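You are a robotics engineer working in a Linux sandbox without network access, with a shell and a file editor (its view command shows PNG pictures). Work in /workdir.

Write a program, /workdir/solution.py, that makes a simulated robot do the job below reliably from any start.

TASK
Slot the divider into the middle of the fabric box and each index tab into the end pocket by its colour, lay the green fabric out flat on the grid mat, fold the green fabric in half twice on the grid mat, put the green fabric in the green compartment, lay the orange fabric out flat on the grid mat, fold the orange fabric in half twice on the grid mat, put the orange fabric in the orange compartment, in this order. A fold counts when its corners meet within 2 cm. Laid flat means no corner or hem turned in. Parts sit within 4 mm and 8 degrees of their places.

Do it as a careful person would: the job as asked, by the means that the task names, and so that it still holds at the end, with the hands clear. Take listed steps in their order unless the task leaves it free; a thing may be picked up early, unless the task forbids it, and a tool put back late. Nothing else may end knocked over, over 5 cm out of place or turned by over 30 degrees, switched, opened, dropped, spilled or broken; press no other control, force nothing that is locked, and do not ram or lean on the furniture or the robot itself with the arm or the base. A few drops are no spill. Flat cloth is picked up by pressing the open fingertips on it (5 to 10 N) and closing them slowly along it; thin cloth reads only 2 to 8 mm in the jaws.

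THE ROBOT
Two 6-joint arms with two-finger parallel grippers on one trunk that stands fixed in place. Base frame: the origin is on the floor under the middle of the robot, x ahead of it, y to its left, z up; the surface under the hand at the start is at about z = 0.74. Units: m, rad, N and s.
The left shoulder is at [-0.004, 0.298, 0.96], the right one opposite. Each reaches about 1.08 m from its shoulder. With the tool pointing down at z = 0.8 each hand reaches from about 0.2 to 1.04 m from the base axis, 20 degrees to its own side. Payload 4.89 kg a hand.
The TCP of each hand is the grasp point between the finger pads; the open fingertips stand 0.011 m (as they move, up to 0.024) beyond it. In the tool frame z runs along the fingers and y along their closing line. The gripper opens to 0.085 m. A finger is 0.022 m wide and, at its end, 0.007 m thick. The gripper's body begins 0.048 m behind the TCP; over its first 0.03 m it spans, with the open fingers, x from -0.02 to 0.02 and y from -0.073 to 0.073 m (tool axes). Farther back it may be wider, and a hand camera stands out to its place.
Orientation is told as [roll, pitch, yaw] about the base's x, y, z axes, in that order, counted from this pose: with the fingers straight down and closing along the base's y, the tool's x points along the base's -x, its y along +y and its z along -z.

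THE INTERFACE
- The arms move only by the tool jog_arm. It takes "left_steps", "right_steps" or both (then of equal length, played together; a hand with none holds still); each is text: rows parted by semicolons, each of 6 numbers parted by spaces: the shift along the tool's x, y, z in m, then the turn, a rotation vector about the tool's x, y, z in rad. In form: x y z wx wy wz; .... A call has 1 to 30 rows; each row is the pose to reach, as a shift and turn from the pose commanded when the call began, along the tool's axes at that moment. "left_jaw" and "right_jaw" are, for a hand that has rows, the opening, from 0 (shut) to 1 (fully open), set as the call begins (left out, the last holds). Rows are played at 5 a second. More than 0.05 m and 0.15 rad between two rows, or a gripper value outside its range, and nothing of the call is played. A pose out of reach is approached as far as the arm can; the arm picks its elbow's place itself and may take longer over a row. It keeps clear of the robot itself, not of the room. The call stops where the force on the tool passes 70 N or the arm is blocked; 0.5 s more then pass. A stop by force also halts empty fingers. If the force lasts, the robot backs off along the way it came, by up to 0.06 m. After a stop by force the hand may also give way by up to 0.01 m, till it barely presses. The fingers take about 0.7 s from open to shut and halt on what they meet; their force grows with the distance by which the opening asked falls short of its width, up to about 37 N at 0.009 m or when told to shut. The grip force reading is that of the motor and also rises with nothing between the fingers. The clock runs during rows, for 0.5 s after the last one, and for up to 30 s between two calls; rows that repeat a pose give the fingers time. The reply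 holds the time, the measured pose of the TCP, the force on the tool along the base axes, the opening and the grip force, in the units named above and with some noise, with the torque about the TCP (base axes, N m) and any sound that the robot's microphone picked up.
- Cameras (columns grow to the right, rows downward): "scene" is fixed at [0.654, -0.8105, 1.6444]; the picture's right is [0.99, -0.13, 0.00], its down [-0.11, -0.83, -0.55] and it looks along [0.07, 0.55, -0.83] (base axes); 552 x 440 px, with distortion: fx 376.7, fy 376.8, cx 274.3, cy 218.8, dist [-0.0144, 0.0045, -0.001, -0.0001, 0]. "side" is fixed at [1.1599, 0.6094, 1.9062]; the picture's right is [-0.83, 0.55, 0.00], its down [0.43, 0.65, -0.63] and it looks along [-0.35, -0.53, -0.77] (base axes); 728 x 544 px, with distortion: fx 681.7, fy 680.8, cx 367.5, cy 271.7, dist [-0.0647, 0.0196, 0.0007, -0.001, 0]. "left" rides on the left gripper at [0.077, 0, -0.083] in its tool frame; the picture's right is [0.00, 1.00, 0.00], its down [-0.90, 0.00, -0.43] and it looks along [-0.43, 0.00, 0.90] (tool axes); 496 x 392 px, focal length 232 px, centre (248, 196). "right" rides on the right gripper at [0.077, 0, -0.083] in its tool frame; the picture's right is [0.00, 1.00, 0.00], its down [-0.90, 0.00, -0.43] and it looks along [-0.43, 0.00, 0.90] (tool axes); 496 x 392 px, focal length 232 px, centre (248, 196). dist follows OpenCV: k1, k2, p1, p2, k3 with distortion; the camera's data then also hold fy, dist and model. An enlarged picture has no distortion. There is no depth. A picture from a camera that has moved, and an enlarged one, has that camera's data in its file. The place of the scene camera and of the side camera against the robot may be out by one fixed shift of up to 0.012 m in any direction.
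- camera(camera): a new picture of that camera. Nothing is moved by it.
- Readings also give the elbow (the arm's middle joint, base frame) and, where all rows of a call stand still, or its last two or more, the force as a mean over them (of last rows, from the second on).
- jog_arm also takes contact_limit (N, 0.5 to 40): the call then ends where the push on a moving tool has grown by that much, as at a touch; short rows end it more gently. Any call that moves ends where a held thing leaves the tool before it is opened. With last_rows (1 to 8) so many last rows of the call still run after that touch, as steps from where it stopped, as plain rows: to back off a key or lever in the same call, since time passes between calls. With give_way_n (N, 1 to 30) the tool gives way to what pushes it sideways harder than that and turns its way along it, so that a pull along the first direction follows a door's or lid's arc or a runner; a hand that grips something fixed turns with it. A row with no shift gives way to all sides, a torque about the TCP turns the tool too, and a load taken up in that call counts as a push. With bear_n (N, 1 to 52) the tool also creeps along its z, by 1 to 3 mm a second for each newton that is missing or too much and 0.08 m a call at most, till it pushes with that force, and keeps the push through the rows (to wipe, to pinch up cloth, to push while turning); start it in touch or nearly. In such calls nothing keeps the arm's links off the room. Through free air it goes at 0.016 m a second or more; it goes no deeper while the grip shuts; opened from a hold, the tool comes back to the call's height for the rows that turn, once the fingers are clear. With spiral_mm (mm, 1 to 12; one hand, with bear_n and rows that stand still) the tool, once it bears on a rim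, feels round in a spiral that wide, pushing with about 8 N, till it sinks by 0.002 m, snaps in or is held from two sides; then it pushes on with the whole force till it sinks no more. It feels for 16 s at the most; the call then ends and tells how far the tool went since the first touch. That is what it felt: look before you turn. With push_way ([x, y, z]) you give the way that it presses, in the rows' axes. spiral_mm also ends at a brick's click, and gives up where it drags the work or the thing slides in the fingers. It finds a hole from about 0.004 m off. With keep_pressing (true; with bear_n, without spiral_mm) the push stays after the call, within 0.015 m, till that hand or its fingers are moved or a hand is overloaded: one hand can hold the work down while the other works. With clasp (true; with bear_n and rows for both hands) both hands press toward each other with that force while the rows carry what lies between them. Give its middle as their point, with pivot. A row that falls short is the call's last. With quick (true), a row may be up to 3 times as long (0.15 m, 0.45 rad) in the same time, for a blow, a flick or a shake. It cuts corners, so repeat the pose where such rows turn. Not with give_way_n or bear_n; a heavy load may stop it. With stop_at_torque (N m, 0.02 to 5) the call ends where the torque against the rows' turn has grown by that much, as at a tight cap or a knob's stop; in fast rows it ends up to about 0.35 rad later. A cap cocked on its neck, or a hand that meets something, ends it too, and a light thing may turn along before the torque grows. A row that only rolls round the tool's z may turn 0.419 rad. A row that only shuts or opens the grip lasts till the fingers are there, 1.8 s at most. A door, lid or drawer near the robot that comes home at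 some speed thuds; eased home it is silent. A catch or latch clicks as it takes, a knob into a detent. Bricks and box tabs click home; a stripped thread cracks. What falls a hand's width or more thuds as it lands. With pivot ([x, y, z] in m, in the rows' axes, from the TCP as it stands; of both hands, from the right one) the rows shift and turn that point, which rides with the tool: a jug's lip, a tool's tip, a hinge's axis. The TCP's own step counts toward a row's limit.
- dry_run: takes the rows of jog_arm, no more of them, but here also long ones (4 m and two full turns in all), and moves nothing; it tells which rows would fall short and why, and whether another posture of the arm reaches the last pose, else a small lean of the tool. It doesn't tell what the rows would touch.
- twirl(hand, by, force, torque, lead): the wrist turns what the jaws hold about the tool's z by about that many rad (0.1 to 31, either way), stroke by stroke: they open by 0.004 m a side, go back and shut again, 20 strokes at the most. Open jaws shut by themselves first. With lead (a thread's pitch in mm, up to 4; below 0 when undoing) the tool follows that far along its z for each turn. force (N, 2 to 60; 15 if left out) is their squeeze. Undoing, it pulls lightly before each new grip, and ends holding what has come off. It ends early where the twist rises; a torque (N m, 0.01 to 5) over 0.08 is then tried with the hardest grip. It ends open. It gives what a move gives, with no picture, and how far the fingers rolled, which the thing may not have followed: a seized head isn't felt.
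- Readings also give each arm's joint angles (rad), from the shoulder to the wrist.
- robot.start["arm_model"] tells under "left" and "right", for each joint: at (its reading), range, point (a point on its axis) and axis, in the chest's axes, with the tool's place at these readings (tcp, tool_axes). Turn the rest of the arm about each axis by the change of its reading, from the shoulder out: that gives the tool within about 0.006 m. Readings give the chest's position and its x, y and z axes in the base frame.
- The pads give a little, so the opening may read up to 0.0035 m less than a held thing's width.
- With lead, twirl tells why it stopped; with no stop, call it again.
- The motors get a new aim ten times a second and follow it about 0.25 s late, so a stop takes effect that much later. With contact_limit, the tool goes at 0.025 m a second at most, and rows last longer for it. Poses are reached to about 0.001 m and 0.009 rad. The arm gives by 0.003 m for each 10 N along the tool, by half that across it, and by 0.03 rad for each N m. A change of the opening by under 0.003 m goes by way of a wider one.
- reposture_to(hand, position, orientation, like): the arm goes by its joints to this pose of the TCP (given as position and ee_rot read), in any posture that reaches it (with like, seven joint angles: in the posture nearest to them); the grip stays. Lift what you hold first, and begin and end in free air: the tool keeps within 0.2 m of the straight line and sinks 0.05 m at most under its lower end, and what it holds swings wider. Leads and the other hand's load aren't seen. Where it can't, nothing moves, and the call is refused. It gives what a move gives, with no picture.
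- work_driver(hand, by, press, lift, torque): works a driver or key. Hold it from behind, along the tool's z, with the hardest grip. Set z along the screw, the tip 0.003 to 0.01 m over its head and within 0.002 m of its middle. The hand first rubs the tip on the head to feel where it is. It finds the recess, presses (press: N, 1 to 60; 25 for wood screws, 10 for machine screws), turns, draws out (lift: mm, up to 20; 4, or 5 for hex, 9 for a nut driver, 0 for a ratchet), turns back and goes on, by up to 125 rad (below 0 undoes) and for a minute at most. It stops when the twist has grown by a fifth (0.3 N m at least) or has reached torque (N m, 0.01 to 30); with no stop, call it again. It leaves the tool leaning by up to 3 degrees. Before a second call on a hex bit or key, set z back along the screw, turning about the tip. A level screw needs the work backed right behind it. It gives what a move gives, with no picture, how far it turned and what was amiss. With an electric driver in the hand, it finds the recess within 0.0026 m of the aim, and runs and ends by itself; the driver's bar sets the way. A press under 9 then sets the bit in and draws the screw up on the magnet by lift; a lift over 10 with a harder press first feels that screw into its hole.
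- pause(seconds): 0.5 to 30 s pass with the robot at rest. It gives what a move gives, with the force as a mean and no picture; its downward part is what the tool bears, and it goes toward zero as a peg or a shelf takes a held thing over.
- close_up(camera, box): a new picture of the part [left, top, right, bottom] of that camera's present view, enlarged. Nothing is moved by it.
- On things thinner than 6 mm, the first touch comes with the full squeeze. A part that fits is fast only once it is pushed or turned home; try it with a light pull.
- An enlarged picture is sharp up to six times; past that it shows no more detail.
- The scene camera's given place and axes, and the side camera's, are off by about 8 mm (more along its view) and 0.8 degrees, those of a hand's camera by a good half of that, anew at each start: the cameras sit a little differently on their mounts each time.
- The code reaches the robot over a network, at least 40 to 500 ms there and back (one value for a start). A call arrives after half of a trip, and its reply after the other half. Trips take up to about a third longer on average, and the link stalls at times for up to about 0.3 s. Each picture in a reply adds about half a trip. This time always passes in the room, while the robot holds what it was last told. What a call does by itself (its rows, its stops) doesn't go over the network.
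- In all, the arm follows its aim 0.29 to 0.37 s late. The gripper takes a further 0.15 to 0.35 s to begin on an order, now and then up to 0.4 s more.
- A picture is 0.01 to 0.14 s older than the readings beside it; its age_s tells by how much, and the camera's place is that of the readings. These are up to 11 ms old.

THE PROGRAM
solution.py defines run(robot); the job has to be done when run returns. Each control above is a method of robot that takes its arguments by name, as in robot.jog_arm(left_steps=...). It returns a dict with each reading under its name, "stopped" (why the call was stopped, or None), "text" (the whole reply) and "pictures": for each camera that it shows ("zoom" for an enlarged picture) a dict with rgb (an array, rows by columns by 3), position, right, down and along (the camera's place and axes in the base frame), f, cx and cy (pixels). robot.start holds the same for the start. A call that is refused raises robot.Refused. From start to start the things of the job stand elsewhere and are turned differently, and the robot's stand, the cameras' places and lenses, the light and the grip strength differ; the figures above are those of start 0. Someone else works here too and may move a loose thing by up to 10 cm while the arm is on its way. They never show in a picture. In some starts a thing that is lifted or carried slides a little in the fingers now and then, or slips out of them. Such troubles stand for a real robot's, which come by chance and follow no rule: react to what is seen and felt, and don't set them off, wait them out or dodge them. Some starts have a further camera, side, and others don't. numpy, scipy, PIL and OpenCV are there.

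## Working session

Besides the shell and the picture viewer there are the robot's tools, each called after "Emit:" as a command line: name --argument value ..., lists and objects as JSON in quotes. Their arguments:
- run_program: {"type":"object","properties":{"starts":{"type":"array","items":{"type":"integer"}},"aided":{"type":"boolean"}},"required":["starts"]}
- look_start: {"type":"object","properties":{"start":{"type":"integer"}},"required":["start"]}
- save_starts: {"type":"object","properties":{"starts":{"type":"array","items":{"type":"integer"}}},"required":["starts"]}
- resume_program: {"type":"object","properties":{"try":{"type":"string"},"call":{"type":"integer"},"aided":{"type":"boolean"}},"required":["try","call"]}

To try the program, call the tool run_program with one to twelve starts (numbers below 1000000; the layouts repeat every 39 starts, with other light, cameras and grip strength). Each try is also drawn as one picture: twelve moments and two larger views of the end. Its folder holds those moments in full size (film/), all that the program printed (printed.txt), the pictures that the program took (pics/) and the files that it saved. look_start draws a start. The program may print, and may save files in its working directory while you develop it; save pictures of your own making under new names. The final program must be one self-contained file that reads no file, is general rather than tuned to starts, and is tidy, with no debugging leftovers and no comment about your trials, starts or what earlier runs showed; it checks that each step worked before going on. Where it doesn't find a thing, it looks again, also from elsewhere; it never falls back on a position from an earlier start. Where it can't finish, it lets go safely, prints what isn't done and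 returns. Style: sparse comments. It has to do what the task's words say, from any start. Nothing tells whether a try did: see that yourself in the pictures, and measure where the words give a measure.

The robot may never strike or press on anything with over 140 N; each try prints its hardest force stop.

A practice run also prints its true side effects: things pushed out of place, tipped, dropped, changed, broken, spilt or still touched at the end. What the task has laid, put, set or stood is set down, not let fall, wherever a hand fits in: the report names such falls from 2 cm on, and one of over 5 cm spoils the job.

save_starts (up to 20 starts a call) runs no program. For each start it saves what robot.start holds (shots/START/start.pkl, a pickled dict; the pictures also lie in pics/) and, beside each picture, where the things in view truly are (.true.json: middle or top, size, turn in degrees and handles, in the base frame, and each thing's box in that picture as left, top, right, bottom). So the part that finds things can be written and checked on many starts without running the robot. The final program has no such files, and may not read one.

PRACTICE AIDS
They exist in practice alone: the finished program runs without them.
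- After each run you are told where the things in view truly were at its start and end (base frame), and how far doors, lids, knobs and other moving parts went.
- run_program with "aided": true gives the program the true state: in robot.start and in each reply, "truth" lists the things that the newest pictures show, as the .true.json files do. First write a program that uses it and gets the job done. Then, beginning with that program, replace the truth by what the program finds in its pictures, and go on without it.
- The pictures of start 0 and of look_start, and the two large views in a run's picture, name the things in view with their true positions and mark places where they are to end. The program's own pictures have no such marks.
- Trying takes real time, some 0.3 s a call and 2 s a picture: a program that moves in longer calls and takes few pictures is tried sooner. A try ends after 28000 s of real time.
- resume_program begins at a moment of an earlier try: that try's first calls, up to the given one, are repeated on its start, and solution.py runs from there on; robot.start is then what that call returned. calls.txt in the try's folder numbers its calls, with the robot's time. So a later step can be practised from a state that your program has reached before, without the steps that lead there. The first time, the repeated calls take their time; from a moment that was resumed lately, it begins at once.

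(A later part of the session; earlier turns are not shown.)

```bash
cd /workdir && python3 -c "
import json,glob,pickle
import numpy as np
from PIL import Image
for s in list(range(39))+[1039]:
    th={}
    for f in glob.glob(f'shots/{s}/pics/*.true.json'):
        for t in json.load(open(f))['things']: th[t['name']]=t
    d=pickle.load(open(f'shots/{s}/start.pkl','rb'))
    print(s, end=' ')
    for n in ['fabric box','grid mat','divider','green fabric','orange fabric']:
        t=th.get(n)
        if t is None: print(n,'NONE',end=' | ');continue
        print(t.get('centre',t.get('top'))[:2],t.get('yaw',''),end='|')
    print(d['left_position'],d['right_position'],d['left_ee_rot'][2],d['chest position'], list(d['pictures']).count('side'), [round(d['pictures'][c]['f']) for c in ['left','right','scene']])
"
python3 -c "
from PIL import Image
im=Image.open('/workdir/shots/5/pics/000_scene.png').crop((60,40,360,380)).resize((1200,1360),Image.LANCZOS); im.save('/workdir/view/a.png')"
```

```text
0 [0.805, 0.055] -99.0|[0.725, -0.226] -99.0|[0.939, -0.334] -118.0|[0.62, -0.487] |[0.807, -0.548] |[0.5605, 0.0094, 1.0936] [0.5415, -0.4503, 1.0661] 0.0 [-0.0002, 0.0, 0.96] 1 [232, 232, 377]
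1 [0.805, 0.055] -99.0|[0.725, -0.226] -99.0|[0.97, -0.267] -123.0|[0.62, -0.487] |[0.807, -0.548] |[0.5569, 0.0646, 1.0532] [0.4391, -0.4268, 1.0811] 0.0 [-0.0003, -0.0, 0.96] 1 [232, 232, 366]
2 [0.805, 0.055] -99.0|[0.725, -0.226] -99.0|[1.008, -0.23] -125.0|[0.621, -0.487] |[0.807, -0.548] |[0.5604, 0.0076, 1.0631] [0.6285, -0.4895, 0.9946] 0.0 [-0.0, -0.0, 0.9599] 1 [232, 232, 586]
3 [0.805, 0.055] -99.0|[0.725, -0.226] -99.0|[1.013, -0.217] -123.0|[0.621, -0.487] |[0.807, -0.548] |[0.6681, 0.0852, 0.986] [0.4473, -0.4839, 1.0458] 0.0 [-0.0, -0.0001, 0.9599] 1 [232, 232, 397]
4 [0.805, 0.055] -99.0|[0.725, -0.226] -99.0|[0.938, -0.302] -98.0|[0.621, -0.487] |[0.807, -0.548] |[0.5582, 0.051, 1.0274] [0.4207, -0.5007, 1.0363] 0.0 [0.0, 0.0002, 0.96] 1 [232, 232, 444]
5 [0.805, 0.055] -99.0|[0.725, -0.226] -99.0|[0.961, -0.268] -131.0|[0.621, -0.487] |[0.807, -0.548] |[0.5599, -0.0284, 1.0402] [0.4846, -0.4831, 1.0066] 0.0 [-0.0, 0.0, 0.9599] 1 [232, 232, 539]
6 [0.805, 0.055] -99.0|[0.725, -0.226] -99.0|[0.964, -0.304] -101.0|[0.621, -0.487] |[0.807, -0.548] |[0.5602, -0.0049, 1.0655] [0.4104, -0.4503, 1.0678] 0.0 [0.0001, -0.0001, 0.96] 1 [232, 232, 393]
7 [0.805, 0.055] -99.0|[0.725, -0.226] -99.0|[0.964, -0.301] -93.0|[0.621, -0.487] |[0.807, -0.548] |[0.5578, 0.0553, 1.0904] [0.5139, -0.4353, 1.0287] 0.0 [-0.0001, -0.0001, 0.9601] 1 [232, 232, 483]
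8 [0.805, 0.055] -99.0|[0.725, -0.226] -99.0|[0.99, -0.238] -91.0|[0.621, -0.487] |[0.807, -0.548] |[0.6525, 0.0132, 0.9851] [0.516, -0.3996, 1.0213] 0.0 [0.0, -0.0001, 0.9601] 1 [232, 232, 464]
9 [0.805, 0.055] -99.0|[0.725, -0.226] -99.0|[0.961, -0.227] -111.0|[0.621, -0.487] |[0.807, -0.548] |[0.629, 0.0623, 1.0106] [0.4795, -0.395, 1.0078] 0.0 [-0.0001, -0.0003, 0.9601] 1 [232, 232, 485]
10 fabric box NONE | [0.725, -0.226] -99.0|[0.974, -0.216] -102.0|[0.62, -0.487] |[0.807, -0.548] |[0.4385, 0.4883, 1.0583] [0.4306, -0.4143, 1.0584] 0.0 [-0.0001, 0.0, 0.96] 1 [232, 232, 586]
11 [0.805, 0.055] -99.0|[0.725, -0.226] -99.0|[0.984, -0.234] -124.0|[0.62, -0.487] |[0.807, -0.548] |[0.5563, 0.0687, 1.062] [0.5871, -0.4578, 1.0589] 0.0 [-0.0001, 0.0001, 0.9601] 1 [232, 232, 586]
12 [0.805, 0.055] -99.0|[0.725, -0.226] -99.0|[0.947, -0.257] -97.0|[0.62, -0.487] |[0.807, -0.548] |[0.558, 0.0527, 1.0247] [0.4601, -0.4368, 1.0483] 0.0 [-0.0001, -0.0, 0.9598] 1 [232, 232, 490]
13 [0.805, 0.055] -99.0|[0.725, -0.226] -99.0|[0.995, -0.193] -85.0|[0.621, -0.487] |[0.807, -0.548] |[0.6618, 0.0769, 0.9998] [0.5464, -0.4926, 1.0308] 0.0 [0.0, 0.0001, 0.9601] 1 [232, 232, 402]
14 [0.805, 0.055] -99.0|[0.725, -0.226] -99.0|[0.988, -0.241] -114.0|[0.621, -0.487] |[0.807, -0.548] |[0.6025, 0.0201, 0.9963] [0.5407, -0.4505, 1.0134] 0.0 [-0.0, -0.0001, 0.9599] 1 [232, 232, 586]
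15 [0.805, 0.055] -99.0|[0.725, -0.226] -99.0|[0.97, -0.215] -113.0|[0.621, -0.487] |[0.807, -0.548] |[0.5606, 0.0025, 1.0647] [0.5081, -0.5615, 1.0248] 0.0 [0.0001, -0.0001, 0.9601] 1 [232, 232, 411]
16 [0.805, 0.055] -99.0|[0.725, -0.226] -99.0|[0.984, -0.229] -104.0|[0.62, -0.487] |[0.807, -0.548] |[0.5601, 0.0097, 1.0432] [0.5441, -0.5628, 1.006] 0.0 [0.0001, 0.0, 0.96] 1 [232, 232, 410]
17 [0.805, 0.055] -99.0|[0.725, -0.226] -99.0|[0.994, -0.22] -86.0|[0.621, -0.487] |[0.807, -0.548] |[0.5549, 0.0802, 1.0149] [0.5131, -0.4083, 0.9991] 0.0 [-0.0001, 0.0001, 0.96] 1 [232, 232, 403]
18 [0.805, 0.055] -99.0|[0.725, -0.226] -99.0|[0.983, -0.21] -108.0|[0.62, -0.487] |[0.807, -0.548] |[0.5597, 0.0315, 1.0671] [0.541, -0.5632, 0.9981] 0.0 [-0.0001, -0.0, 0.96] 1 [232, 232, 468]
19 [0.805, 0.055] -99.0|[0.725, -0.226] -99.0|[0.997, -0.211] -128.0|[0.621, -0.487] |[0.807, -0.548] |[0.5603, 0.0178, 1.0514] [0.49, -0.5059, 0.9871] 0.0 [-0.0, -0.0, 0.9602] 1 [232, 232, 487]
20 [0.805, 0.055] -99.0|[0.725, -0.226] -99.0|[0.958, -0.25] -93.0|[0.621, -0.487] |[0.807, -0.548] |[0.5595, -0.034, 1.0262] [0.5318, -0.4329, 0.9869] 0.0 [0.0001, -0.0001, 0.9599] 1 [232, 232, 517]
21 [0.805, 0.055] -99.0|[0.725, -0.226] -99.0|[0.956, -0.237] -114.0|[0.62, -0.487] |[0.807, -0.548] |[0.5596, 0.0282, 1.0752] [0.5142, -0.5128, 1.0909] 0.0 [0.0, -0.0002, 0.9601] 1 [232, 232, 441]
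22 [0.805, 0.055] -99.0|[0.725, -0.226] -99.0|[0.963, -0.296] -96.0|[0.62, -0.487] |[0.807, -0.548] |[0.559, -0.0392, 1.0591] [0.5066, -0.4144, 1.0844] 0.0 [0.0001, 0.0, 0.96] 1 [232, 232, 375]
23 [0.805, 0.055] -99.0|[0.725, -0.226] -99.0|[1.003, -0.222] -98.0|[0.621, -0.487] |[0.807, -0.548] |[0.5601, -0.0201, 1.058] [0.4876, -0.3813, 1.0503] 0.0 [0.0, 0.0, 0.9599] 1 [232, 232, 411]
24 fabric box NONE | [0.725, -0.226] -99.0|[0.976, -0.211] -133.0|[0.621, -0.487] |[0.807, -0.548] |[0.4381, 0.4902, 1.0847] [0.5447, -0.5285, 0.9982] 0.0 [-0.0001, -0.0, 0.96] 1 [232, 232, 548]
25 [0.805, 0.055] -99.0|[0.725, -0.226] -99.0|[1.001, -0.23] -72.0|[0.62, -0.487] |[0.807, -0.548] |[0.5606, -0.0009, 1.0338] [0.5923, -0.5293, 1.0456] 0.0 [-0.0, 0.0, 0.9601] 1 [232, 232, 578]
26 [0.805, 0.055] -99.0|[0.725, -0.226] -99.0|[0.986, -0.192] -116.0|[0.621, -0.487] |[0.807, -0.548] |[0.5601, -0.0239, 1.0143] [0.4704, -0.4626, 1.0683] 0.0 [0.0001, -0.0001, 0.9601] 1 [232, 232, 367]
27 [0.805, 0.055] -99.0|[0.725, -0.226] -99.0|[0.978, -0.236] -96.0|[0.621, -0.487] |[0.807, -0.548] |[0.5904, 0.0535, 1.0348] [0.6173, -0.4787, 0.9929] 0.0 [0.0001, 0.0, 0.9601] 1 [232, 232, 521]
28 [0.805, 0.055] -99.0|[0.725, -0.226] -99.0|[0.981, -0.265] -83.0|[0.621, -0.487] |[0.807, -0.548] |[0.5594, -0.0338, 1.0329] [0.5102, -0.5613, 1.0436] 0.0 [0.0001, -0.0, 0.9599] 1 [232, 232, 395]
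29 [0.805, 0.055] -99.0|[0.725, -0.226] -99.0|[0.947, -0.285] -114.0|[0.62, -0.487] |[0.807, -0.548] |[0.4734, -0.0289, 1.0061] [0.4719, -0.3839, 1.0864] 0.0 [0.0001, -0.0, 0.9599] 1 [232, 232, 424]
30 [0.805, 0.055] -99.0|[0.725, -0.226] -99.0|[0.947, -0.305] -93.0|[0.621, -0.487] |[0.807, -0.548] |[0.6452, 0.0446, 0.9922] [0.5087, -0.5759, 1.0428] 0.0 [-0.0, 0.0002, 0.9599] 1 [232, 232, 390]
31 [0.805, 0.055] -99.0|[0.725, -0.226] -99.0|[1.007, -0.193] -138.0|[0.621, -0.487] |[0.807, -0.548] |[0.5581, 0.053, 1.0904] [0.4706, -0.4846, 1.0178] 0.0 [-0.0001, -0.0001, 0.9599] 1 [232, 232, 385]
32 [0.805, 0.055] -99.0|[0.725, -0.226] -99.0|[0.953, -0.295] -118.0|[0.621, -0.487] |[0.807, -0.548] |[0.6463, 0.0258, 0.9899] [0.4254, -0.495, 1.0008] 0.0 [0.0001, 0.0, 0.9601] 1 [232, 232, 422]
33 [0.805, 0.055] -99.0|[0.725, -0.226] -99.0|[0.966, -0.216] -91.0|[0.621, -0.487] |[0.807, -0.548] |[0.5547, 0.0805, 0.9961] [0.5023, -0.5376, 1.0617] 0.0 [-0.0, -0.0, 0.96] 1 [232, 232, 408]
34 [0.805, 0.055] -99.0|[0.725, -0.226] -99.0|[0.947, -0.293] -91.0|[0.621, -0.487] |[0.807, -0.548] |[0.5605, 0.0014, 1.0649] [0.4054, -0.4826, 1.0572] 0.0 [-0.0, -0.0001, 0.96] 1 [232, 232, 432]
35 [0.805, 0.055] -99.0|[0.725, -0.226] -99.0|[0.97, -0.282] -115.0|[0.621, -0.487] |[0.807, -0.548] |[0.5594, 0.0335, 1.0678] [0.6225, -0.5132, 0.9855] 0.0 [-0.0001, 0.0, 0.96] 1 [232, 232, 391]
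36 [0.805, 0.055] -99.0|[0.725, -0.226] -99.0|[0.965, -0.259] -91.0|[0.621, -0.487] |[0.807, -0.548] |[0.5593, 0.0366, 1.0534] [0.4618, -0.4875, 1.0486] 0.0 [0.0001, -0.0, 0.9601] 1 [232, 232, 378]
37 [0.805, 0.055] -99.0|[0.725, -0.226] -99.0|[0.989, -0.174] -109.0|[0.621, -0.487] |[0.807, -0.548] |[0.646, 0.0295, 0.9929] [0.4306, -0.453, 1.0918] 0.0 [-0.0001, 0.0001, 0.96] 1 [232, 232, 430]
38 [0.805, 0.055] -99.0|[0.725, -0.226] -99.0|[0.974, -0.199] -128.0|[0.621, -0.487] |[0.807, -0.548] |[0.645, 0.0458, 1.0015] [0.5454, -0.5289, 0.9873] 0.0 [-0.0, 0.0, 0.9599] 1 [232, 232, 484]
1039 [0.805, 0.055] -99.0|[0.725, -0.226] -99.0|[1.001, -0.23] -72.0|[0.62, -0.487] |[0.807, -0.548] |[0.5605, -0.0169, 1.0933] [0.5784, -0.4531, 1.0662] 0.0 [-0.0001, -0.0001, 0.96] 1 [232, 232, 586]
```

View /workdir/view/a.png

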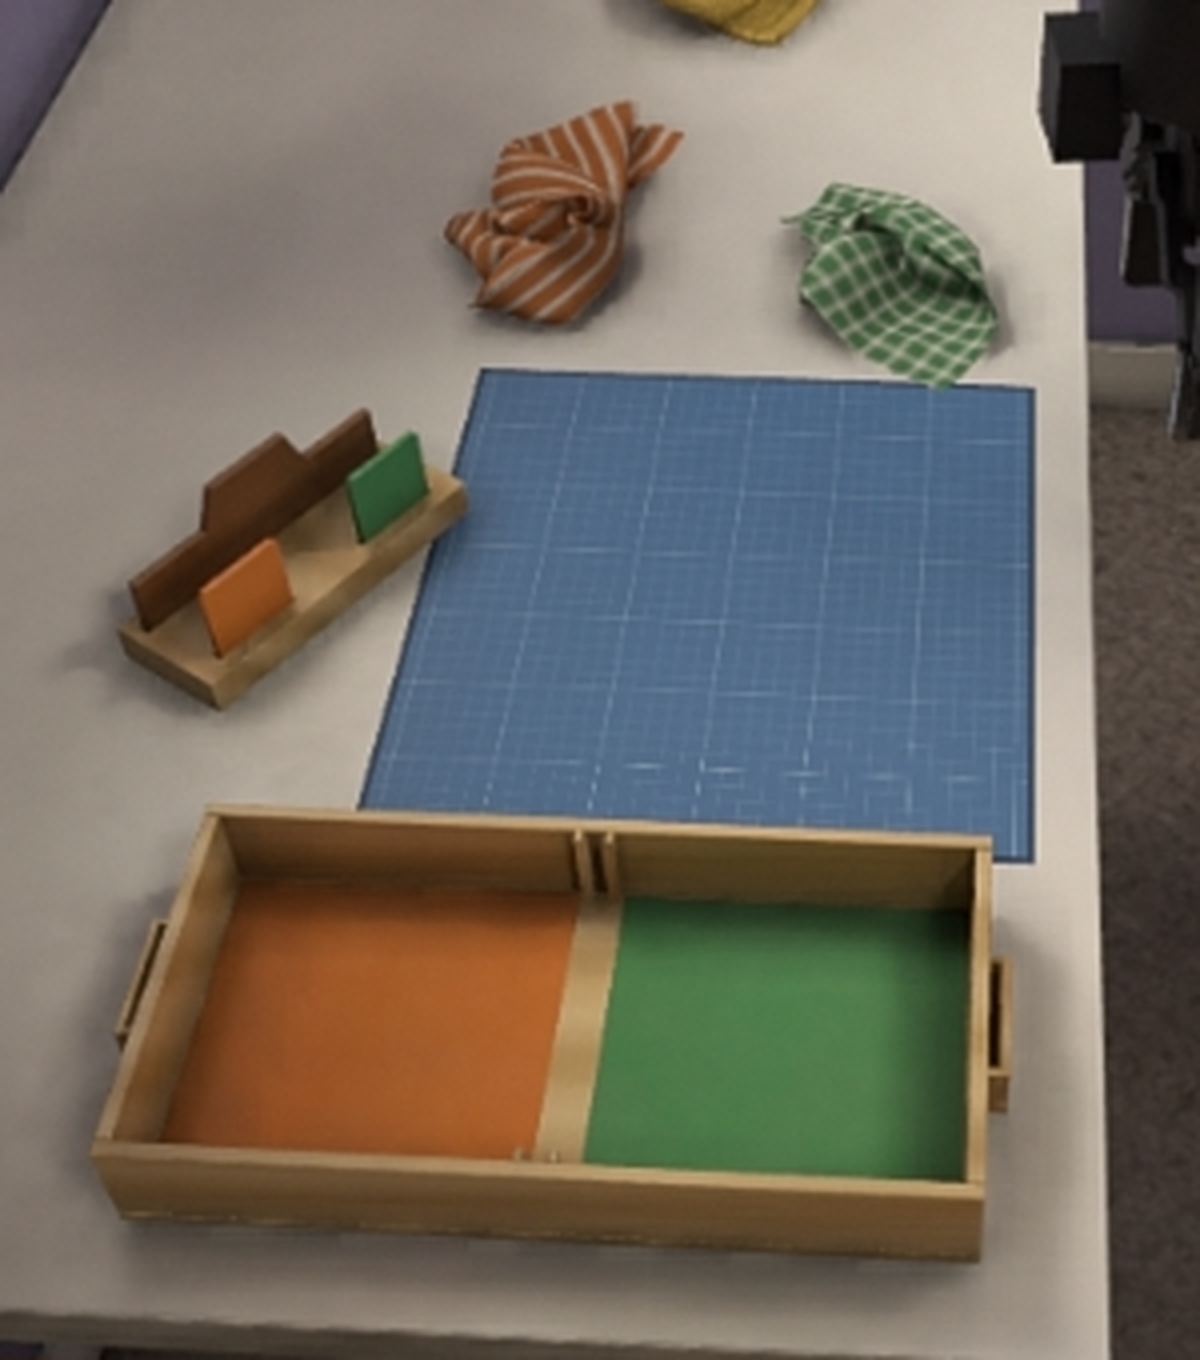

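```bash
cd /workdir && cat > tools/kin.py <<'EOF'
import numpy as np, pickle
from scipy.spatial.transform import Rotation as Rot
R0=np.diag([-1.,1,-1])
def rv(v): return Rot.from_rotvec(v).as_matrix()
class Kin:
    def __init__(s,m,chest=(0,0,.96)):
        k=[0,1,3,4,5,6]
        s.at=np.array(m['at'])[k]; s.lim=np.array(m['range'])[k]
        s.pt=np.array(m['point'])[k]+chest; s.ax=np.array(m['axis'])[k]; s.ax/=np.linalg.norm(s.ax,axis=1)[:,None]
        s.tcp=np.array(m['tcp'])+chest; s.R=np.array(m['tool_axes']).T
    def fk(s,q):
        R=np.eye(3);t=np.zeros(3);P=[];A=[]
        for i in range(6):
            p=R@s.pt[i]+t;a=R@s.ax[i];P.append(p);A.append(a)
            Q=rv(a*(q[i]-s.at[i]));R=Q@R;t=Q@(t-p)+p
        return R@s.tcp+t,R@s.R,np.array(P),np.array(A)
    def ik(s,p,R,q=None,n=60):
        q=(s.at if q is None else q).copy()
        for _ in range(n):
            x,Q,P,A=s.fk(q)
            e=np.r_[p-x,0.3*Rot.from_matrix(R@Q.T).as_rotvec()]
            if np.linalg.norm(e)<1e-4: break
            J=np.vstack([np.cross(A,x-P).T,0.3*A.T])
            d=np.linalg.solve(J.T@J+1e-4*np.eye(6),J.T@e)
            d*=min(1,0.4/np.abs(d).max())
            q=np.clip(q+d,s.lim[:,0],s.lim[:,1])
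        return q,np.linalg.norm(e)
def load():
    d=pickle.load(open('/workdir/shots/0/start.pkl','rb'))
    return {h:Kin(d['arm_model'][h]) for h in ('left','right')}
EOF
cat > tools/reach.py <<'EOF'
import sys; sys.path.insert(0,'/workdir/tools')
from kin import *
K=load()
def test(name,h,p,yaw):
    u=np.array([np.cos(np.radians(yaw)),np.sin(np.radians(yaw)),0]); n=np.array([-u[1],u[0],0])
    if n[0]<0:n=-n
    out=[]
    for sgn in (1,-1):
      s=''
      for tilt in range(-90,91,10):
        z=np.array([0,0,-1.])*np.cos(np.radians(tilt))+np.array([-n[1],n[0],0])*np.sin(np.radians(tilt))
        y=n*sgn;x=np.cross(y,z);R=np.c_[x,y,z]
        q,e=K[h].ik(np.array(p),R)
        s+=' %3d'%(np.degrees(q[2])) if e<1e-3 else '   .'
      out.append(s)
    print('%-22s'%name,h[0],out[0]);print(' '*24,out[1])
print(' '*24,''.join(' %3d'%t for t in range(-90,91,10)))
for h in ('right','left'):
    test('slot',h,[.805,.055,.80],-99)
    test('green pocket',h,[.629,.083,.80],-99)
    test('orange pocket',h,[.981,.027,.80],-99)
    test('orange pocket hi',h,[.981,.027,.85],-99)
for p,y in [([1.013,-.217],-123),([1.001,-.23],-72),([1.007,-.193],-138),([.995,-.193],-85),([1.003,-.222],-98),([.989,-.174],-109)]:
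    test('div %s %d'%(p[0],y),'right',p+[.80],y)
    test('   hi','right',p+[.84],y)
for p,y in [([1.003,-.151],-123),([.993,-.145],-128),([.947,-.147],-85),([.956,-.247],-85),([.97,-.29],-72)]:
    test('tab %s %d'%(p[0],y),'right',p+[.79],y)
EOF
python3 tools/reach.py
```

```text
                          -90 -80 -70 -60 -50 -40 -30 -20 -10   0  10  20  30  40  50  60  70  80  90
slot                   r    .   .   .   .   .   .   .   .  17  35  47  55  61  66  69  70  67  58   .
                            .   .   .   .   .   .   .   .  17  35  47  55  62  66  69  70  67  58  35
green pocket           r    .   .   .   .   .  27  43  55  65  74  81  87  93  97  99  99  97  90   .
                            .   .   .   .   .  27  43  55  65  74  81  87  93  97  99  99  97  90  78
orange pocket          r    .   .   .   .   .   .   .   .   .   .   .   .   .   .   .   .   .   .   .
                            .   .   .   .   .   .   .   .   .   .   .   .   .   .   .   .   .   .   .
orange pocket hi       r    .   .   .   .   .   .   .   .   .   .   .   .   .   .   .   .   .   .   .
                            .   .   .   .   .   .   .   .   .   .   .   .   .   .   .   .   .   .   .
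slot                   l    .  59  64  66  66  65  64  61  58  55  51  46  40  33  23   .   .   .   .
                           32  59  64  66  66  65  64  61  58  55  51  46  40  33  23   .   .   .   .
green pocket           l    .  97 102 103 103 103 101 100  97  94  91  87  83  79  74  69  61  51  37
                           84  97 102 103 103 103 101 100  97  94  91  87  83  79  74  69  61  51   .
orange pocket          l    .   .   .   .   .   .   .   .   .   .   .   .   .   .   .   .   .   .   .
                            .   .   .   .   .   .   .   .   .   .   .   .   .   .   .   .   .   .   .
orange pocket hi       l    .   .   .   .   .   .   .   .   .   .   .   .   .   .   .   .   .   .   .
                            .   .   .   .   .   .   .   .   .   .   .   .   .   .   .   .   .   .   .
div 1.013 -123         r    .   .   .   .   .   .   .   .   .   .   .  13  31  39  44  45  40  23   .
                            .   .   .   .   .   .   .   .   .   .   .  13  31  39  44  45  40  23   .
   hi                  r    .   .   .   .   .   .   .   .   .   .   .   9  30  39  45  46  42  29   .
                            .   .   .   .   .   .   .   .   .   .   .   9  30  39  45  46  42  29   .
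div 1.001 -72          r    .   .   .   .   .   .   .   .   .   .   .   .   .   .   .   .   .   .   .
                            .   .   .   .   .   .   .   .   .   .   .   .   .   .   .   .   .   .   .
   hi                  r    .   .   .   .   .   .   .   .   .   .   .   .   .   .   .   .   .   .   .
                            .   .   .   .   .   .   .   .   .   .   .   .   .   .   .   .   .   .   .
div 1.007 -138         r    .   .   .   .   .   .   .   .   .   .   .  25  40  48  52  53  49  40   .
                            .   .   .   .   .   .   .   .   .   .   .  25  40  48  52  53  49  40  22
   hi                  r    .   .   .   .   .   .   .   .   .   .   .  23  39  48  53  54  52  44   .
                            .   .   .   .   .   .   .   .   .   .   .  23  39  48  53  54  52  44  30
div 0.995 -85          r    .   .   .   .   .   .   .   .   .   .   .   .   .   .   .   .   .   .   .
                            .   .   .   .   .   .   .   .   .   .   .   .   .   .   .   .   .   .   .
   hi                  r    .   .   .   .   .   .   .   .   .   .   .   .   .   .   .   .   .   .   .
                            .   .   .   .   .   .   .   .   .   .   .   .   .   .   .   .   .   .   .
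div 1.003 -98          r    .   .   .   .   .   .   .   .   .   .   .   .   .  11  17  19  19  15   .
                            .   .   .   .   .   .   .   .   .   .   .   .   .  11  17  19  19  15   .
   hi                  r    .   .   .   .   .   .   .   .   .   .   .   .   .   8  17  20  21  18   .
                            .   .   .   .   .   .   .   .   .   .   .   .   .   8  16  20  21  18   .
div 0.989 -109         r    .   .   .   .   .   .   .   .   .   .   .  14  28  36  40  42  39  25   .
                            .   .   .   .   .   .   .   .   .   .   .  14  28  36  40  42  39  25   .
   hi                  r    .   .   .   .   .   .   .   .   .   .   .  10  27  35  40  43  41  30   .
                            .   .   .   .   .   .   .   .   .   .   .  10  27  35  41  43  41  30   .
tab 1.003 -123         r    .   .   .   .   .   .   .   .   .   .   .  11  30  39  44  44  39  22   .
                            .   .   .   .   .   .   .   .   .   .   .  11  30  39  44  44  39  22   .
tab 0.993 -128         r    .   .   .   .   .   .   .   .   .   .   .  23  37  45  49  50  45  33   .
                            .   .   .   .   .   .   .   .   .   .   .  23  37  45  50  50  45  33   .
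tab 0.947 -85          r    .   .   .   .   .   .   .   .   .   .  11  18  22  24  24  22  15   .   .
                            .   .   .   .   .   .   .   .   .   .  11  18  22  24  24  22  15   .   .
tab 0.956 -85          r    .   .   .   .   .   .   .   .  14  19  21  23  23  22  18   9   .   .   .
                            .   .   .   .   .   .   .   .  14  19  21  23  23  22  18   9   .   .   .
tab 0.97 -72           r    .   .  17  22  25  25  25  23  19  12   .   .   .   .   .   .   .   .   .
                            .   .  17  22  25  25  25  23  19  12   .   .   .   .   .   .   .   .   .
```

```bash
cd /workdir && cat > base.py <<'EOF'
import numpy as np, time, pickle, os
from scipy.spatial.transform import Rotation as Rot
R0=np.diag([-1.,1,-1])
def rv(v): return Rot.from_rotvec(v).as_matrix()
def unit(v): v=np.asarray(v,float); return v/np.linalg.norm(v)
def frame(z,y):
    z=unit(z); y=unit(np.asarray(y,float)-z*np.dot(y,z)); return np.c_[np.cross(y,z),y,z]
def rpy(r,p,y): return Rot.from_euler('xyz',[r,p,y],degrees=True).as_matrix()@R0
class Bot:
    def __init__(s,robot):
        s.robot=robot; s.r=robot.start; s.n=0; s.log=[]
    def pose(s,h):
        return np.array(s.r[h+'_position']),Rot.from_euler('xyz',s.r[h+'_ee_rot']).as_matrix()@R0
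    def call(s,name,**k):
        t=time.time()
        r=getattr(s.robot,name)(**k)
        if 'left_position' in r: s.r=r
        s.last=r
        return r
    def rows(s,h,path,step=0.04,turn=0.13,n=None):
        p0,Q0=s.pose(h); p,Q=p0,Q0; out=[]
        for (p1,Q1) in path:
            p1=np.array(p1,float); Q1=Q if Q1 is None else Q1
            w=Rot.from_matrix(Q.T@Q1).as_rotvec()
            m=n or max(1,int(np.ceil(max(np.linalg.norm(p1-p)/step,np.linalg.norm(w)/turn))))
            for i in range(1,m+1):
                out.append((p+(p1-p)*i/m,Q@rv(w*i/m)))
            p,Q=p1,Q1
        return out
    def text(s,h,rows):
        p0,Q0=s.pose(h)
        return ';'.join(' '.join('%.5f'%v for v in np.r_[Q0.T@(p-p0),Rot.from_matrix(Q0.T@Q).as_rotvec()]) for p,Q in rows)
    def move(s,h,*path,step=0.04,turn=0.13,jaw=None,hold=0,**k):
        rows=s.rows(h,path,step,turn); rows+=[rows[-1]]*hold
        while rows:
            a={h+'_steps':s.text(h,rows[:30])}
            if jaw is not None: a[h+'_jaw']=jaw
            r=s.call('jog_arm',**a,**k); rows=rows[30:]
            if r['stopped']: print('stopped',r['stopped']); break
        return r
    def still(s,h,n,jaw=None,**k):
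        a={h+'_steps':';'.join(['0 0 0 0 0 0']*n)}
        if jaw is not None: a[h+'_jaw']=jaw
        return s.call('jog_arm',**a,**k)
    def show(s,h,tag=''):
        r=s.r; print(tag,'t',r['time'],r[h+'_position'],r[h+'_ee_rot'],'F',r[h+'_wrist_force'],'w',r[h+'_gripper_width'],r[h+'_gripper_force'],r['stopped'])
    def pic(s,c,box=None,tag=''):
        r=s.call('camera',camera=c) if box is None else s.call('close_up',camera=c,box=[int(b) for b in box])
        p=list(r['pictures'].values())[0]
        s.log.append(dict(tag=tag,cam=c,box=box,pic=p,read={k:v for k,v in s.r.items() if k not in('pictures','text')},truth=r.get('truth')))
        return p
    def save(s,name='log.pkl'): pickle.dump(s.log,open(name,'wb'))
def proj(c,P):
    d=np.asarray(P,float)-c['position']; z=d@c['along']
    return np.stack([c['cx']+c['f']*(d@c['right'])/z,c['cy']+c['f']*(d@c['down'])/z],-1)
def zoom(b,c,pic,P,size):
    u=proj(pic,P); H,W=pic['rgb'].shape[:2]; w=size; h=size*H/W
    l=np.clip(u[0]-w/2,0,W-w); t=np.clip(u[1]-h/2,0,H-h)
    return b.pic(c,[l,t,l+w,t+h])
EOF
cat > body.py <<'EOF'
def run(robot):
    print(os.getcwd(), os.listdir('.'), dir(robot))
    b=Bot(robot)
    t=time.time()
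    r=b.move('right',([0.85,-0.30,0.95],rpy(0,0,0)))
    print(r['text']); print(r.keys(), list(r.get('pictures',{}).keys()), time.time()-t)
    t=time.time()
    p=b.pic('right'); print(b.last['text'], b.last.keys(), time.time()-t)
    t=time.time()
    z=zoom(b,'right',p,[0.92,-0.32,0.78],250); print(b.last['text'], {k:(v if k!='rgb' else v.shape) for k,v in z.items()}, time.time()-t)
    b.move('left',([0.75,0.055,0.90],rpy(0,0,0)))
    p=b.pic('left')
    zoom(b,'left',p,[0.805,0.135,0.78],100)
    zoom(b,'left',p,[0.981,0.027,0.78],100)
    b.move('left',([0.62,0.08,0.90],rpy(0,0,0)))
    p=b.pic('left')
    zoom(b,'left',p,[0.629,0.083,0.78],120)
    b.move('right',([0.70,-0.50,0.95],rpy(0,0,0)))
    p=b.pic('right')
    zoom(b,'right',p,[0.62,-0.487,0.75],220)
    zoom(b,'right',p,[0.807,-0.548,0.75],220)
    p=b.pic('scene')
    zoom(b,'scene',p,[0.92,-0.32,0.78],92)
    p=b.pic('side')
    zoom(b,'side',p,[0.92,-0.32,0.78],122)
    for P,R in (([0.981,0.027,0.8],rpy(0,0,0)),([0.981,0.027,0.8],rpy(0,-30,0))):
        p0,Q0=b.pose('right')
        print(robot.dry_run(right_steps=b.text('right',[(np.array(P),R)]))['text'])
    b.save()
EOF
cat base.py body.py > solution.py
```

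```text
(no output)
```

Emit:
run_program --starts '[0]' --aided true

```text
start 0: the program ran to its end; ended at 19 s after 20 calls; force stops 0; side effects: none; picture: runs/003_start0/film.png
truly, at the start (base frame, m): divider middle [0.939, -0.334, 0.779], turned -118.0 degrees; green index tab middle [0.877, -0.357, 0.774], turned -118.0 degrees; orange index tab middle [0.924, -0.269, 0.774], turned -118.0 degrees; green fabric middle [0.62, -0.487, 0.755]; grid mat top [0.725, -0.226, 0.74], turned -99.0 degrees; green compartment top [0.719, 0.069, 0.746], turned -99.0 degrees; orange fabric middle [0.807, -0.548, 0.756]; orange compartment top [0.891, 0.042, 0.746], turned -99.0 degrees; fabric box middle [0.805, 0.055, 0.765], turned -99.0 degrees
truly, at the end (base frame, m): divider middle [0.939, -0.334, 0.779], turned -118.0 degrees; green index tab middle [0.877, -0.357, 0.774], turned -118.0 degrees; orange index tab middle [0.924, -0.269, 0.774], turned -118.0 degrees; green fabric middle [0.62, -0.487, 0.755]; grid mat top [0.725, -0.226, 0.74], turned -99.0 degrees; green compartment top [0.719, 0.069, 0.746], turned -99.0 degrees; orange fabric middle [0.807, -0.548, 0.756]; orange compartment top [0.891, 0.042, 0.746], turned -99.0 degrees; fabric box middle [0.805, 0.055, 0.765], turned -99.0 degrees; doll bodice middle [0.655, 0.319, 0.758], turned -119.0 degrees; doll hat middle [0.743, 0.3, 0.748], turned -99.0 degrees; hat bobble middle [0.576, 0.332, 0.749], turned -99.0 degrees; divider block middle [0.92, -0.323, 0.75], turned -118.0 degrees; striped doll stocking middle [0.677, 0.397, 0.758], turned -99.0 degrees; doll flounce middle [0.761, 0.383, 0.747], turned -99.0 degrees; doll shoe middle [0.596, 0.419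, 0.747], turned -129.0 degrees
/workdir/runs/003_start0 ['.link', 'solution.py', 'printed.txt', 'pics'] ['Refused', '__class__', '__delattr__', '__dict__', '__dir__', '__doc__', '__eq__', '__firstlineno__', '__format__', '__ge__', '__getattr__', '__getattribute__', '__getstate__', '__gt__', '__hash__', '__init__', '__init_subclass__', '__le__', '__lt__', '__module__', '__ne__', '__new__', '__reduce__', '__reduce_ex__', '__repr__', '__setattr__', '__sizeof__', '__static_attributes__', '__str__', '__subclasshook__', '__weakref__', '_answer', '_n', 'start']
time: 2.9
left_position: [0.5602, 0.0094, 1.0938]
left_ee_rot: [0.0, 0.0, 0.0]
left_wrist_force: [0.2, 0.2, 0.5]
left_moment: [-0.01, -0.03, -0.02]
left_gripper_width: 0.0853
left_gripper_force: 0.0
left_joint angles: [0.48, 0.34, 0.0, 1.293, 1.634, 1.571, 0.478]
left_elbow: [0.1824, 0.3489, 1.3606]
right_position: [0.851, -0.299, 0.9492]
right_ee_rot: [-0.002, 0.002, 0.0]
right_wrist_force: [0.5, 1.0, 0.4]
right_moment: [0.0, 0.02, 0.01]
right_gripper_width: 0.0851
right_gripper_force: 0.1
right_joint angles: [-0.016, 0.794, 0.0, 0.948, 1.74, 1.573, -0.016]
right_elbow: [0.3643, -0.4165, 1.2575]
right joints allow a turn about the tool's z of: [2.967, -2.967]
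chest position: [-0.0004, 0.0001, 0.96]
chest axes: [[1.0, 0.0001, 0.0002], [-0.0001, 1.0, -0.0001], [-0.0002, 0.0001, 1.0]]
dict_keys(['stopped', 'text', 'time', 'left_position', 'left_ee_rot', 'left_wrist_force', 'left_moment', 'left_gripper_width', 'left_gripper_force', 'left_joint angles', 'left_elbow', 'right_position', 'right_ee_rot', 'right_wrist_force', 'right_moment', 'right_gripper_width', 'right_gripper_force', 'right_joint angles', 'right_elbow', "right joints allow a turn about the tool's z of", 'chest position', 'chest axes', 'truth', 'pictures']) [] 5.306441068649292
taken dict_keys(['stopped', 'text', 'taken', 'truth', 'pictures']) 2.1074507236480713
1.98 times; it has an f, cx and cy of its own {'position': array([ 0.7758, -0.2993,  1.0302]), 'right': array([1.7e-03, 1.0e+00, 1.0e-04]), 'down': array([ 0.9022, -0.0016,  0.4313]), 'along': array([ 4.313e-01, -7.000e-04, -9.022e-01]), 'f': 460.8, 'cx': 281.7, 'cy': 161.3, 'age_s': 0.131, 'rgb': (392, 496, 3)} 1.6665477752685547
right hand would fall short: row 1 (row 1: joint 3 at its end (1 is at the shoulder); short by 0.133 m and 0.0 rad; no clear posture reaches the last pose from here)
every row is in reach
```

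```bash
cd /workdir; ls runs/003_start0 runs/003_start0/pics runs/003_start0/film; cat runs/003_start0/calls.txt; cat > tools/mont.py <<'EOF'
import sys
from PIL import Image, ImageDraw
out=sys.argv[1]; cols=int(sys.argv[2]); sc=float(sys.argv[3]); fs=sys.argv[4:]
ims=[Image.open(f).convert('RGB') for f in fs]
w=int(496*sc);h=int(392*sc)
W=Image.new('RGB',(w*cols,h*((len(ims)+cols-1)//cols)))
for k,(i,f) in enumerate(zip(ims,fs)):
    i=i.resize((w,h),Image.LANCZOS); ImageDraw.Draw(i).text((3,3),f.split('/')[-1],fill=(255,255,0)); W.paste(i,(w*(k%cols),h*(k//cols)))
W.save(out)
EOF
python3 tools/mont.py view/a.png 3 1.3 $(ls runs/003_start0/pics/*.png | grep -v 000_ | head -12)
```

```text
runs/003_start0:
calls.txt
film
film.png
log.pkl
pics
printed.txt
solution.py

runs/003_start0/film:
00_0s.png
01_0s.png
02_7s.png
03_7s.png
04_7s.png
05_14s.png
06_14s.png
07_16s.png
08_16s.png
09_16s.png
10_19s.png
11_19s.png

runs/003_start0/pics:
000_left.json
000_left.png
000_right.json
000_right.png
000_scene.json
000_scene.png
000_side.json
000_side.png
002_right.json
002_right.png
003_zoom.json
003_zoom.png
006_left.json
006_left.png
007_zoom.json
007_zoom.png
008_zoom.json
008_zoom.png
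010_left.json
010_left.png
011_zoom.json
011_zoom.png
014_right.json
014_right.png
015_zoom.json
015_zoom.png
016_zoom.json
016_zoom.png
017_scene.json
017_scene.png
018_zoom.json
018_zoom.png
019_side.json
019_side.png
020_zoom.json
020_zoom.png
1 2.9 s jog_arm
2 3.3 s camera
3 3.9 s close_up
4 6.5 s jog_arm
5 6.8 s camera
6 7.5 s close_up
7 8.1 s close_up
8 10.1 s jog_arm
9 10.5 s camera
10 11.1 s close_up
11 13.7 s jog_arm
12 14.1 s camera
13 14.7 s close_up
14 15.3 s close_up
15 16.1 s camera
16 16.7 s close_up
17 17.3 s camera
18 18.0 s close_up
19 18.6 s dry_run
20 19.0 s dry_run
```

View /workdir/view/a.png

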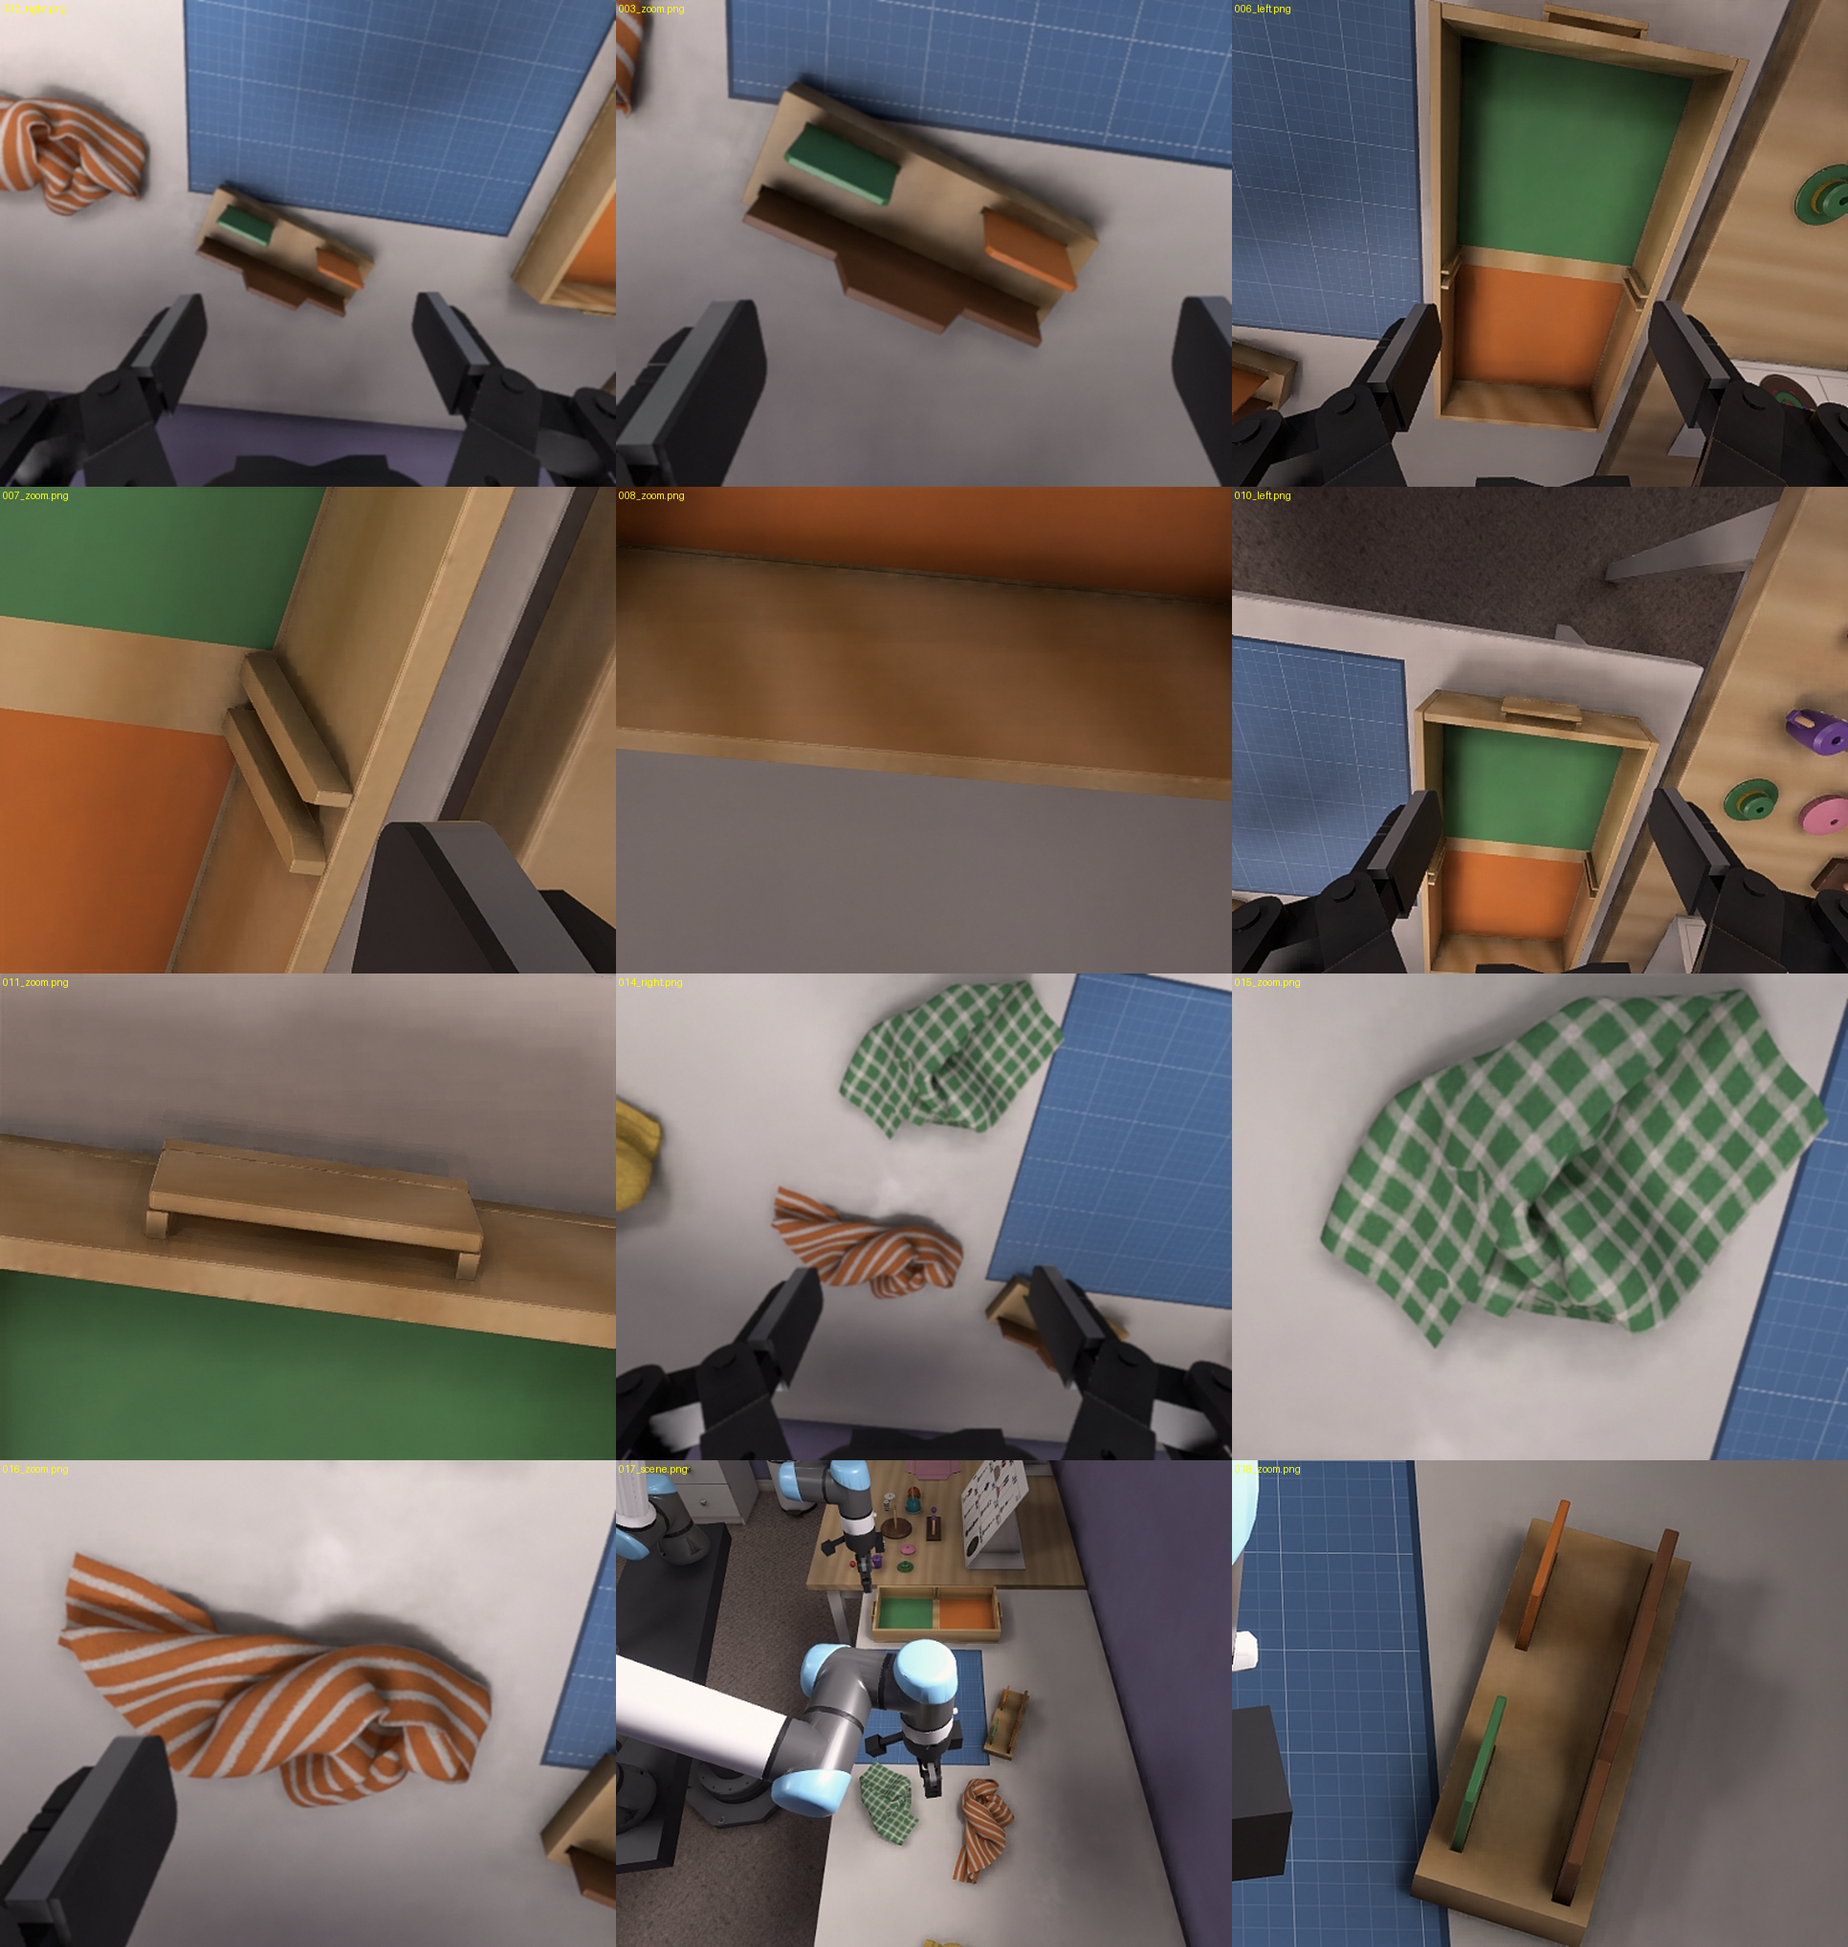

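```bash
cd /workdir && cat >> base.py <<'EOF'
START=int(os.getcwd().split('start')[-1].split('_')[0]) if 'start' in os.getcwd() else 0
def thing(b,name):
    for t in b.last.get('truth',[]):
        if t['name']==name: return t
def down(ang,tilt=0):
    y=np.array([np.cos(ang),np.sin(ang),0])
    if y[1]<0:y=-y
    return frame([0,0,-1],y)
def corners(b,name,cam='scene',box=None):
    b.pic(cam,box); t=thing(b,name)
    if t is None: print('not seen'); return None
    print(name,t['corners'],t['top_z']); return np.array(t['corners'])
def pinch(b,h,xy,R,op,steps=1,f=7):
    b.move(h,([xy[0],xy[1],0.80],R),jaw=op)
    b.move(h,([xy[0],xy[1],0.772],R))
    b.move(h,([xy[0],xy[1],0.745],R),contact_limit=3); b.show(h,'touch')
    b.still(h,3,bear_n=f); b.show(h,'bear')
    for k in range(steps):
        b.still(h,3 if steps>1 else 6,jaw=op*(1-(k+1)/steps),bear_n=f); b.show(h,'close')
    b.still(h,3); b.show(h,'shut')
EOF
cat > body.py <<'EOF'
def run(robot):
    b=Bot(robot); h='right'; t0=time.time()
    name='green fabric' if START%2==0 else 'orange fabric'
    b.move('left',([0.45,0.35,1.05],rpy(0,0,0)))
    C=corners(b,name)
    k=0 if START%2==0 else 1
    c=C[k][:2]; d=unit(np.array([0,-1.]) if START%2==0 else np.array([0.5,0.85]))
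    if START in (0,1): xy=c+d*0.012; op=0.4; R=down(np.arctan2(d[1],d[0])); steps=1
    elif START in (2,3): xy=c+d*0.015; op=0.4; R=down(np.arctan2(d[1],d[0])+np.pi/2); steps=4
    else: xy=c+d*0.005; op=0.3; R=down(np.arctan2(d[1],d[0])); steps=4
    b.move(h,([xy[0],xy[1],0.9],R))
    b.pic(h)
    pinch(b,h,xy,R,op,steps)
    b.pic(h)
    b.move(h,([xy[0],xy[1],0.82],R),step=0.02); b.show(h,'lift'); b.pic(h)
    b.move(h,([xy[0],xy[1],1.18],R),step=0.03); b.show(h,'lift'); print(time.time()-t0)
    b.move(h,([0.72,-0.2,1.18],R),step=0.03)
    b.move('left',([0.55,0.08,1.0],frame([0.45,-0.8,-0.2],[1,0.5,0])))
    corners(b,name); corners(b,name,'left'); b.call('pause',seconds=2); corners(b,name,'side'); b.pic(h)
    b.move('left',([0.45,0.35,1.05],rpy(0,0,0)))
    b.move(h,([0.72,-0.2,1.08],R),([0.72,-0.42,0.78],R),step=0.02); corners(b,name)
    b.move(h,([0.72,-0.42,0.768],R)); b.still(h,4,jaw=0.5); b.move(h,([0.72,-0.42,0.95],R)); b.move(h,([0.70,-0.3,1.0],rpy(0,0,0)),jaw=1)
    corners(b,name,h); corners(b,name,'side'); print(time.time()-t0)
    b.save()
EOF
cat base.py body.py > solution.py
```

```text
(no output)
```

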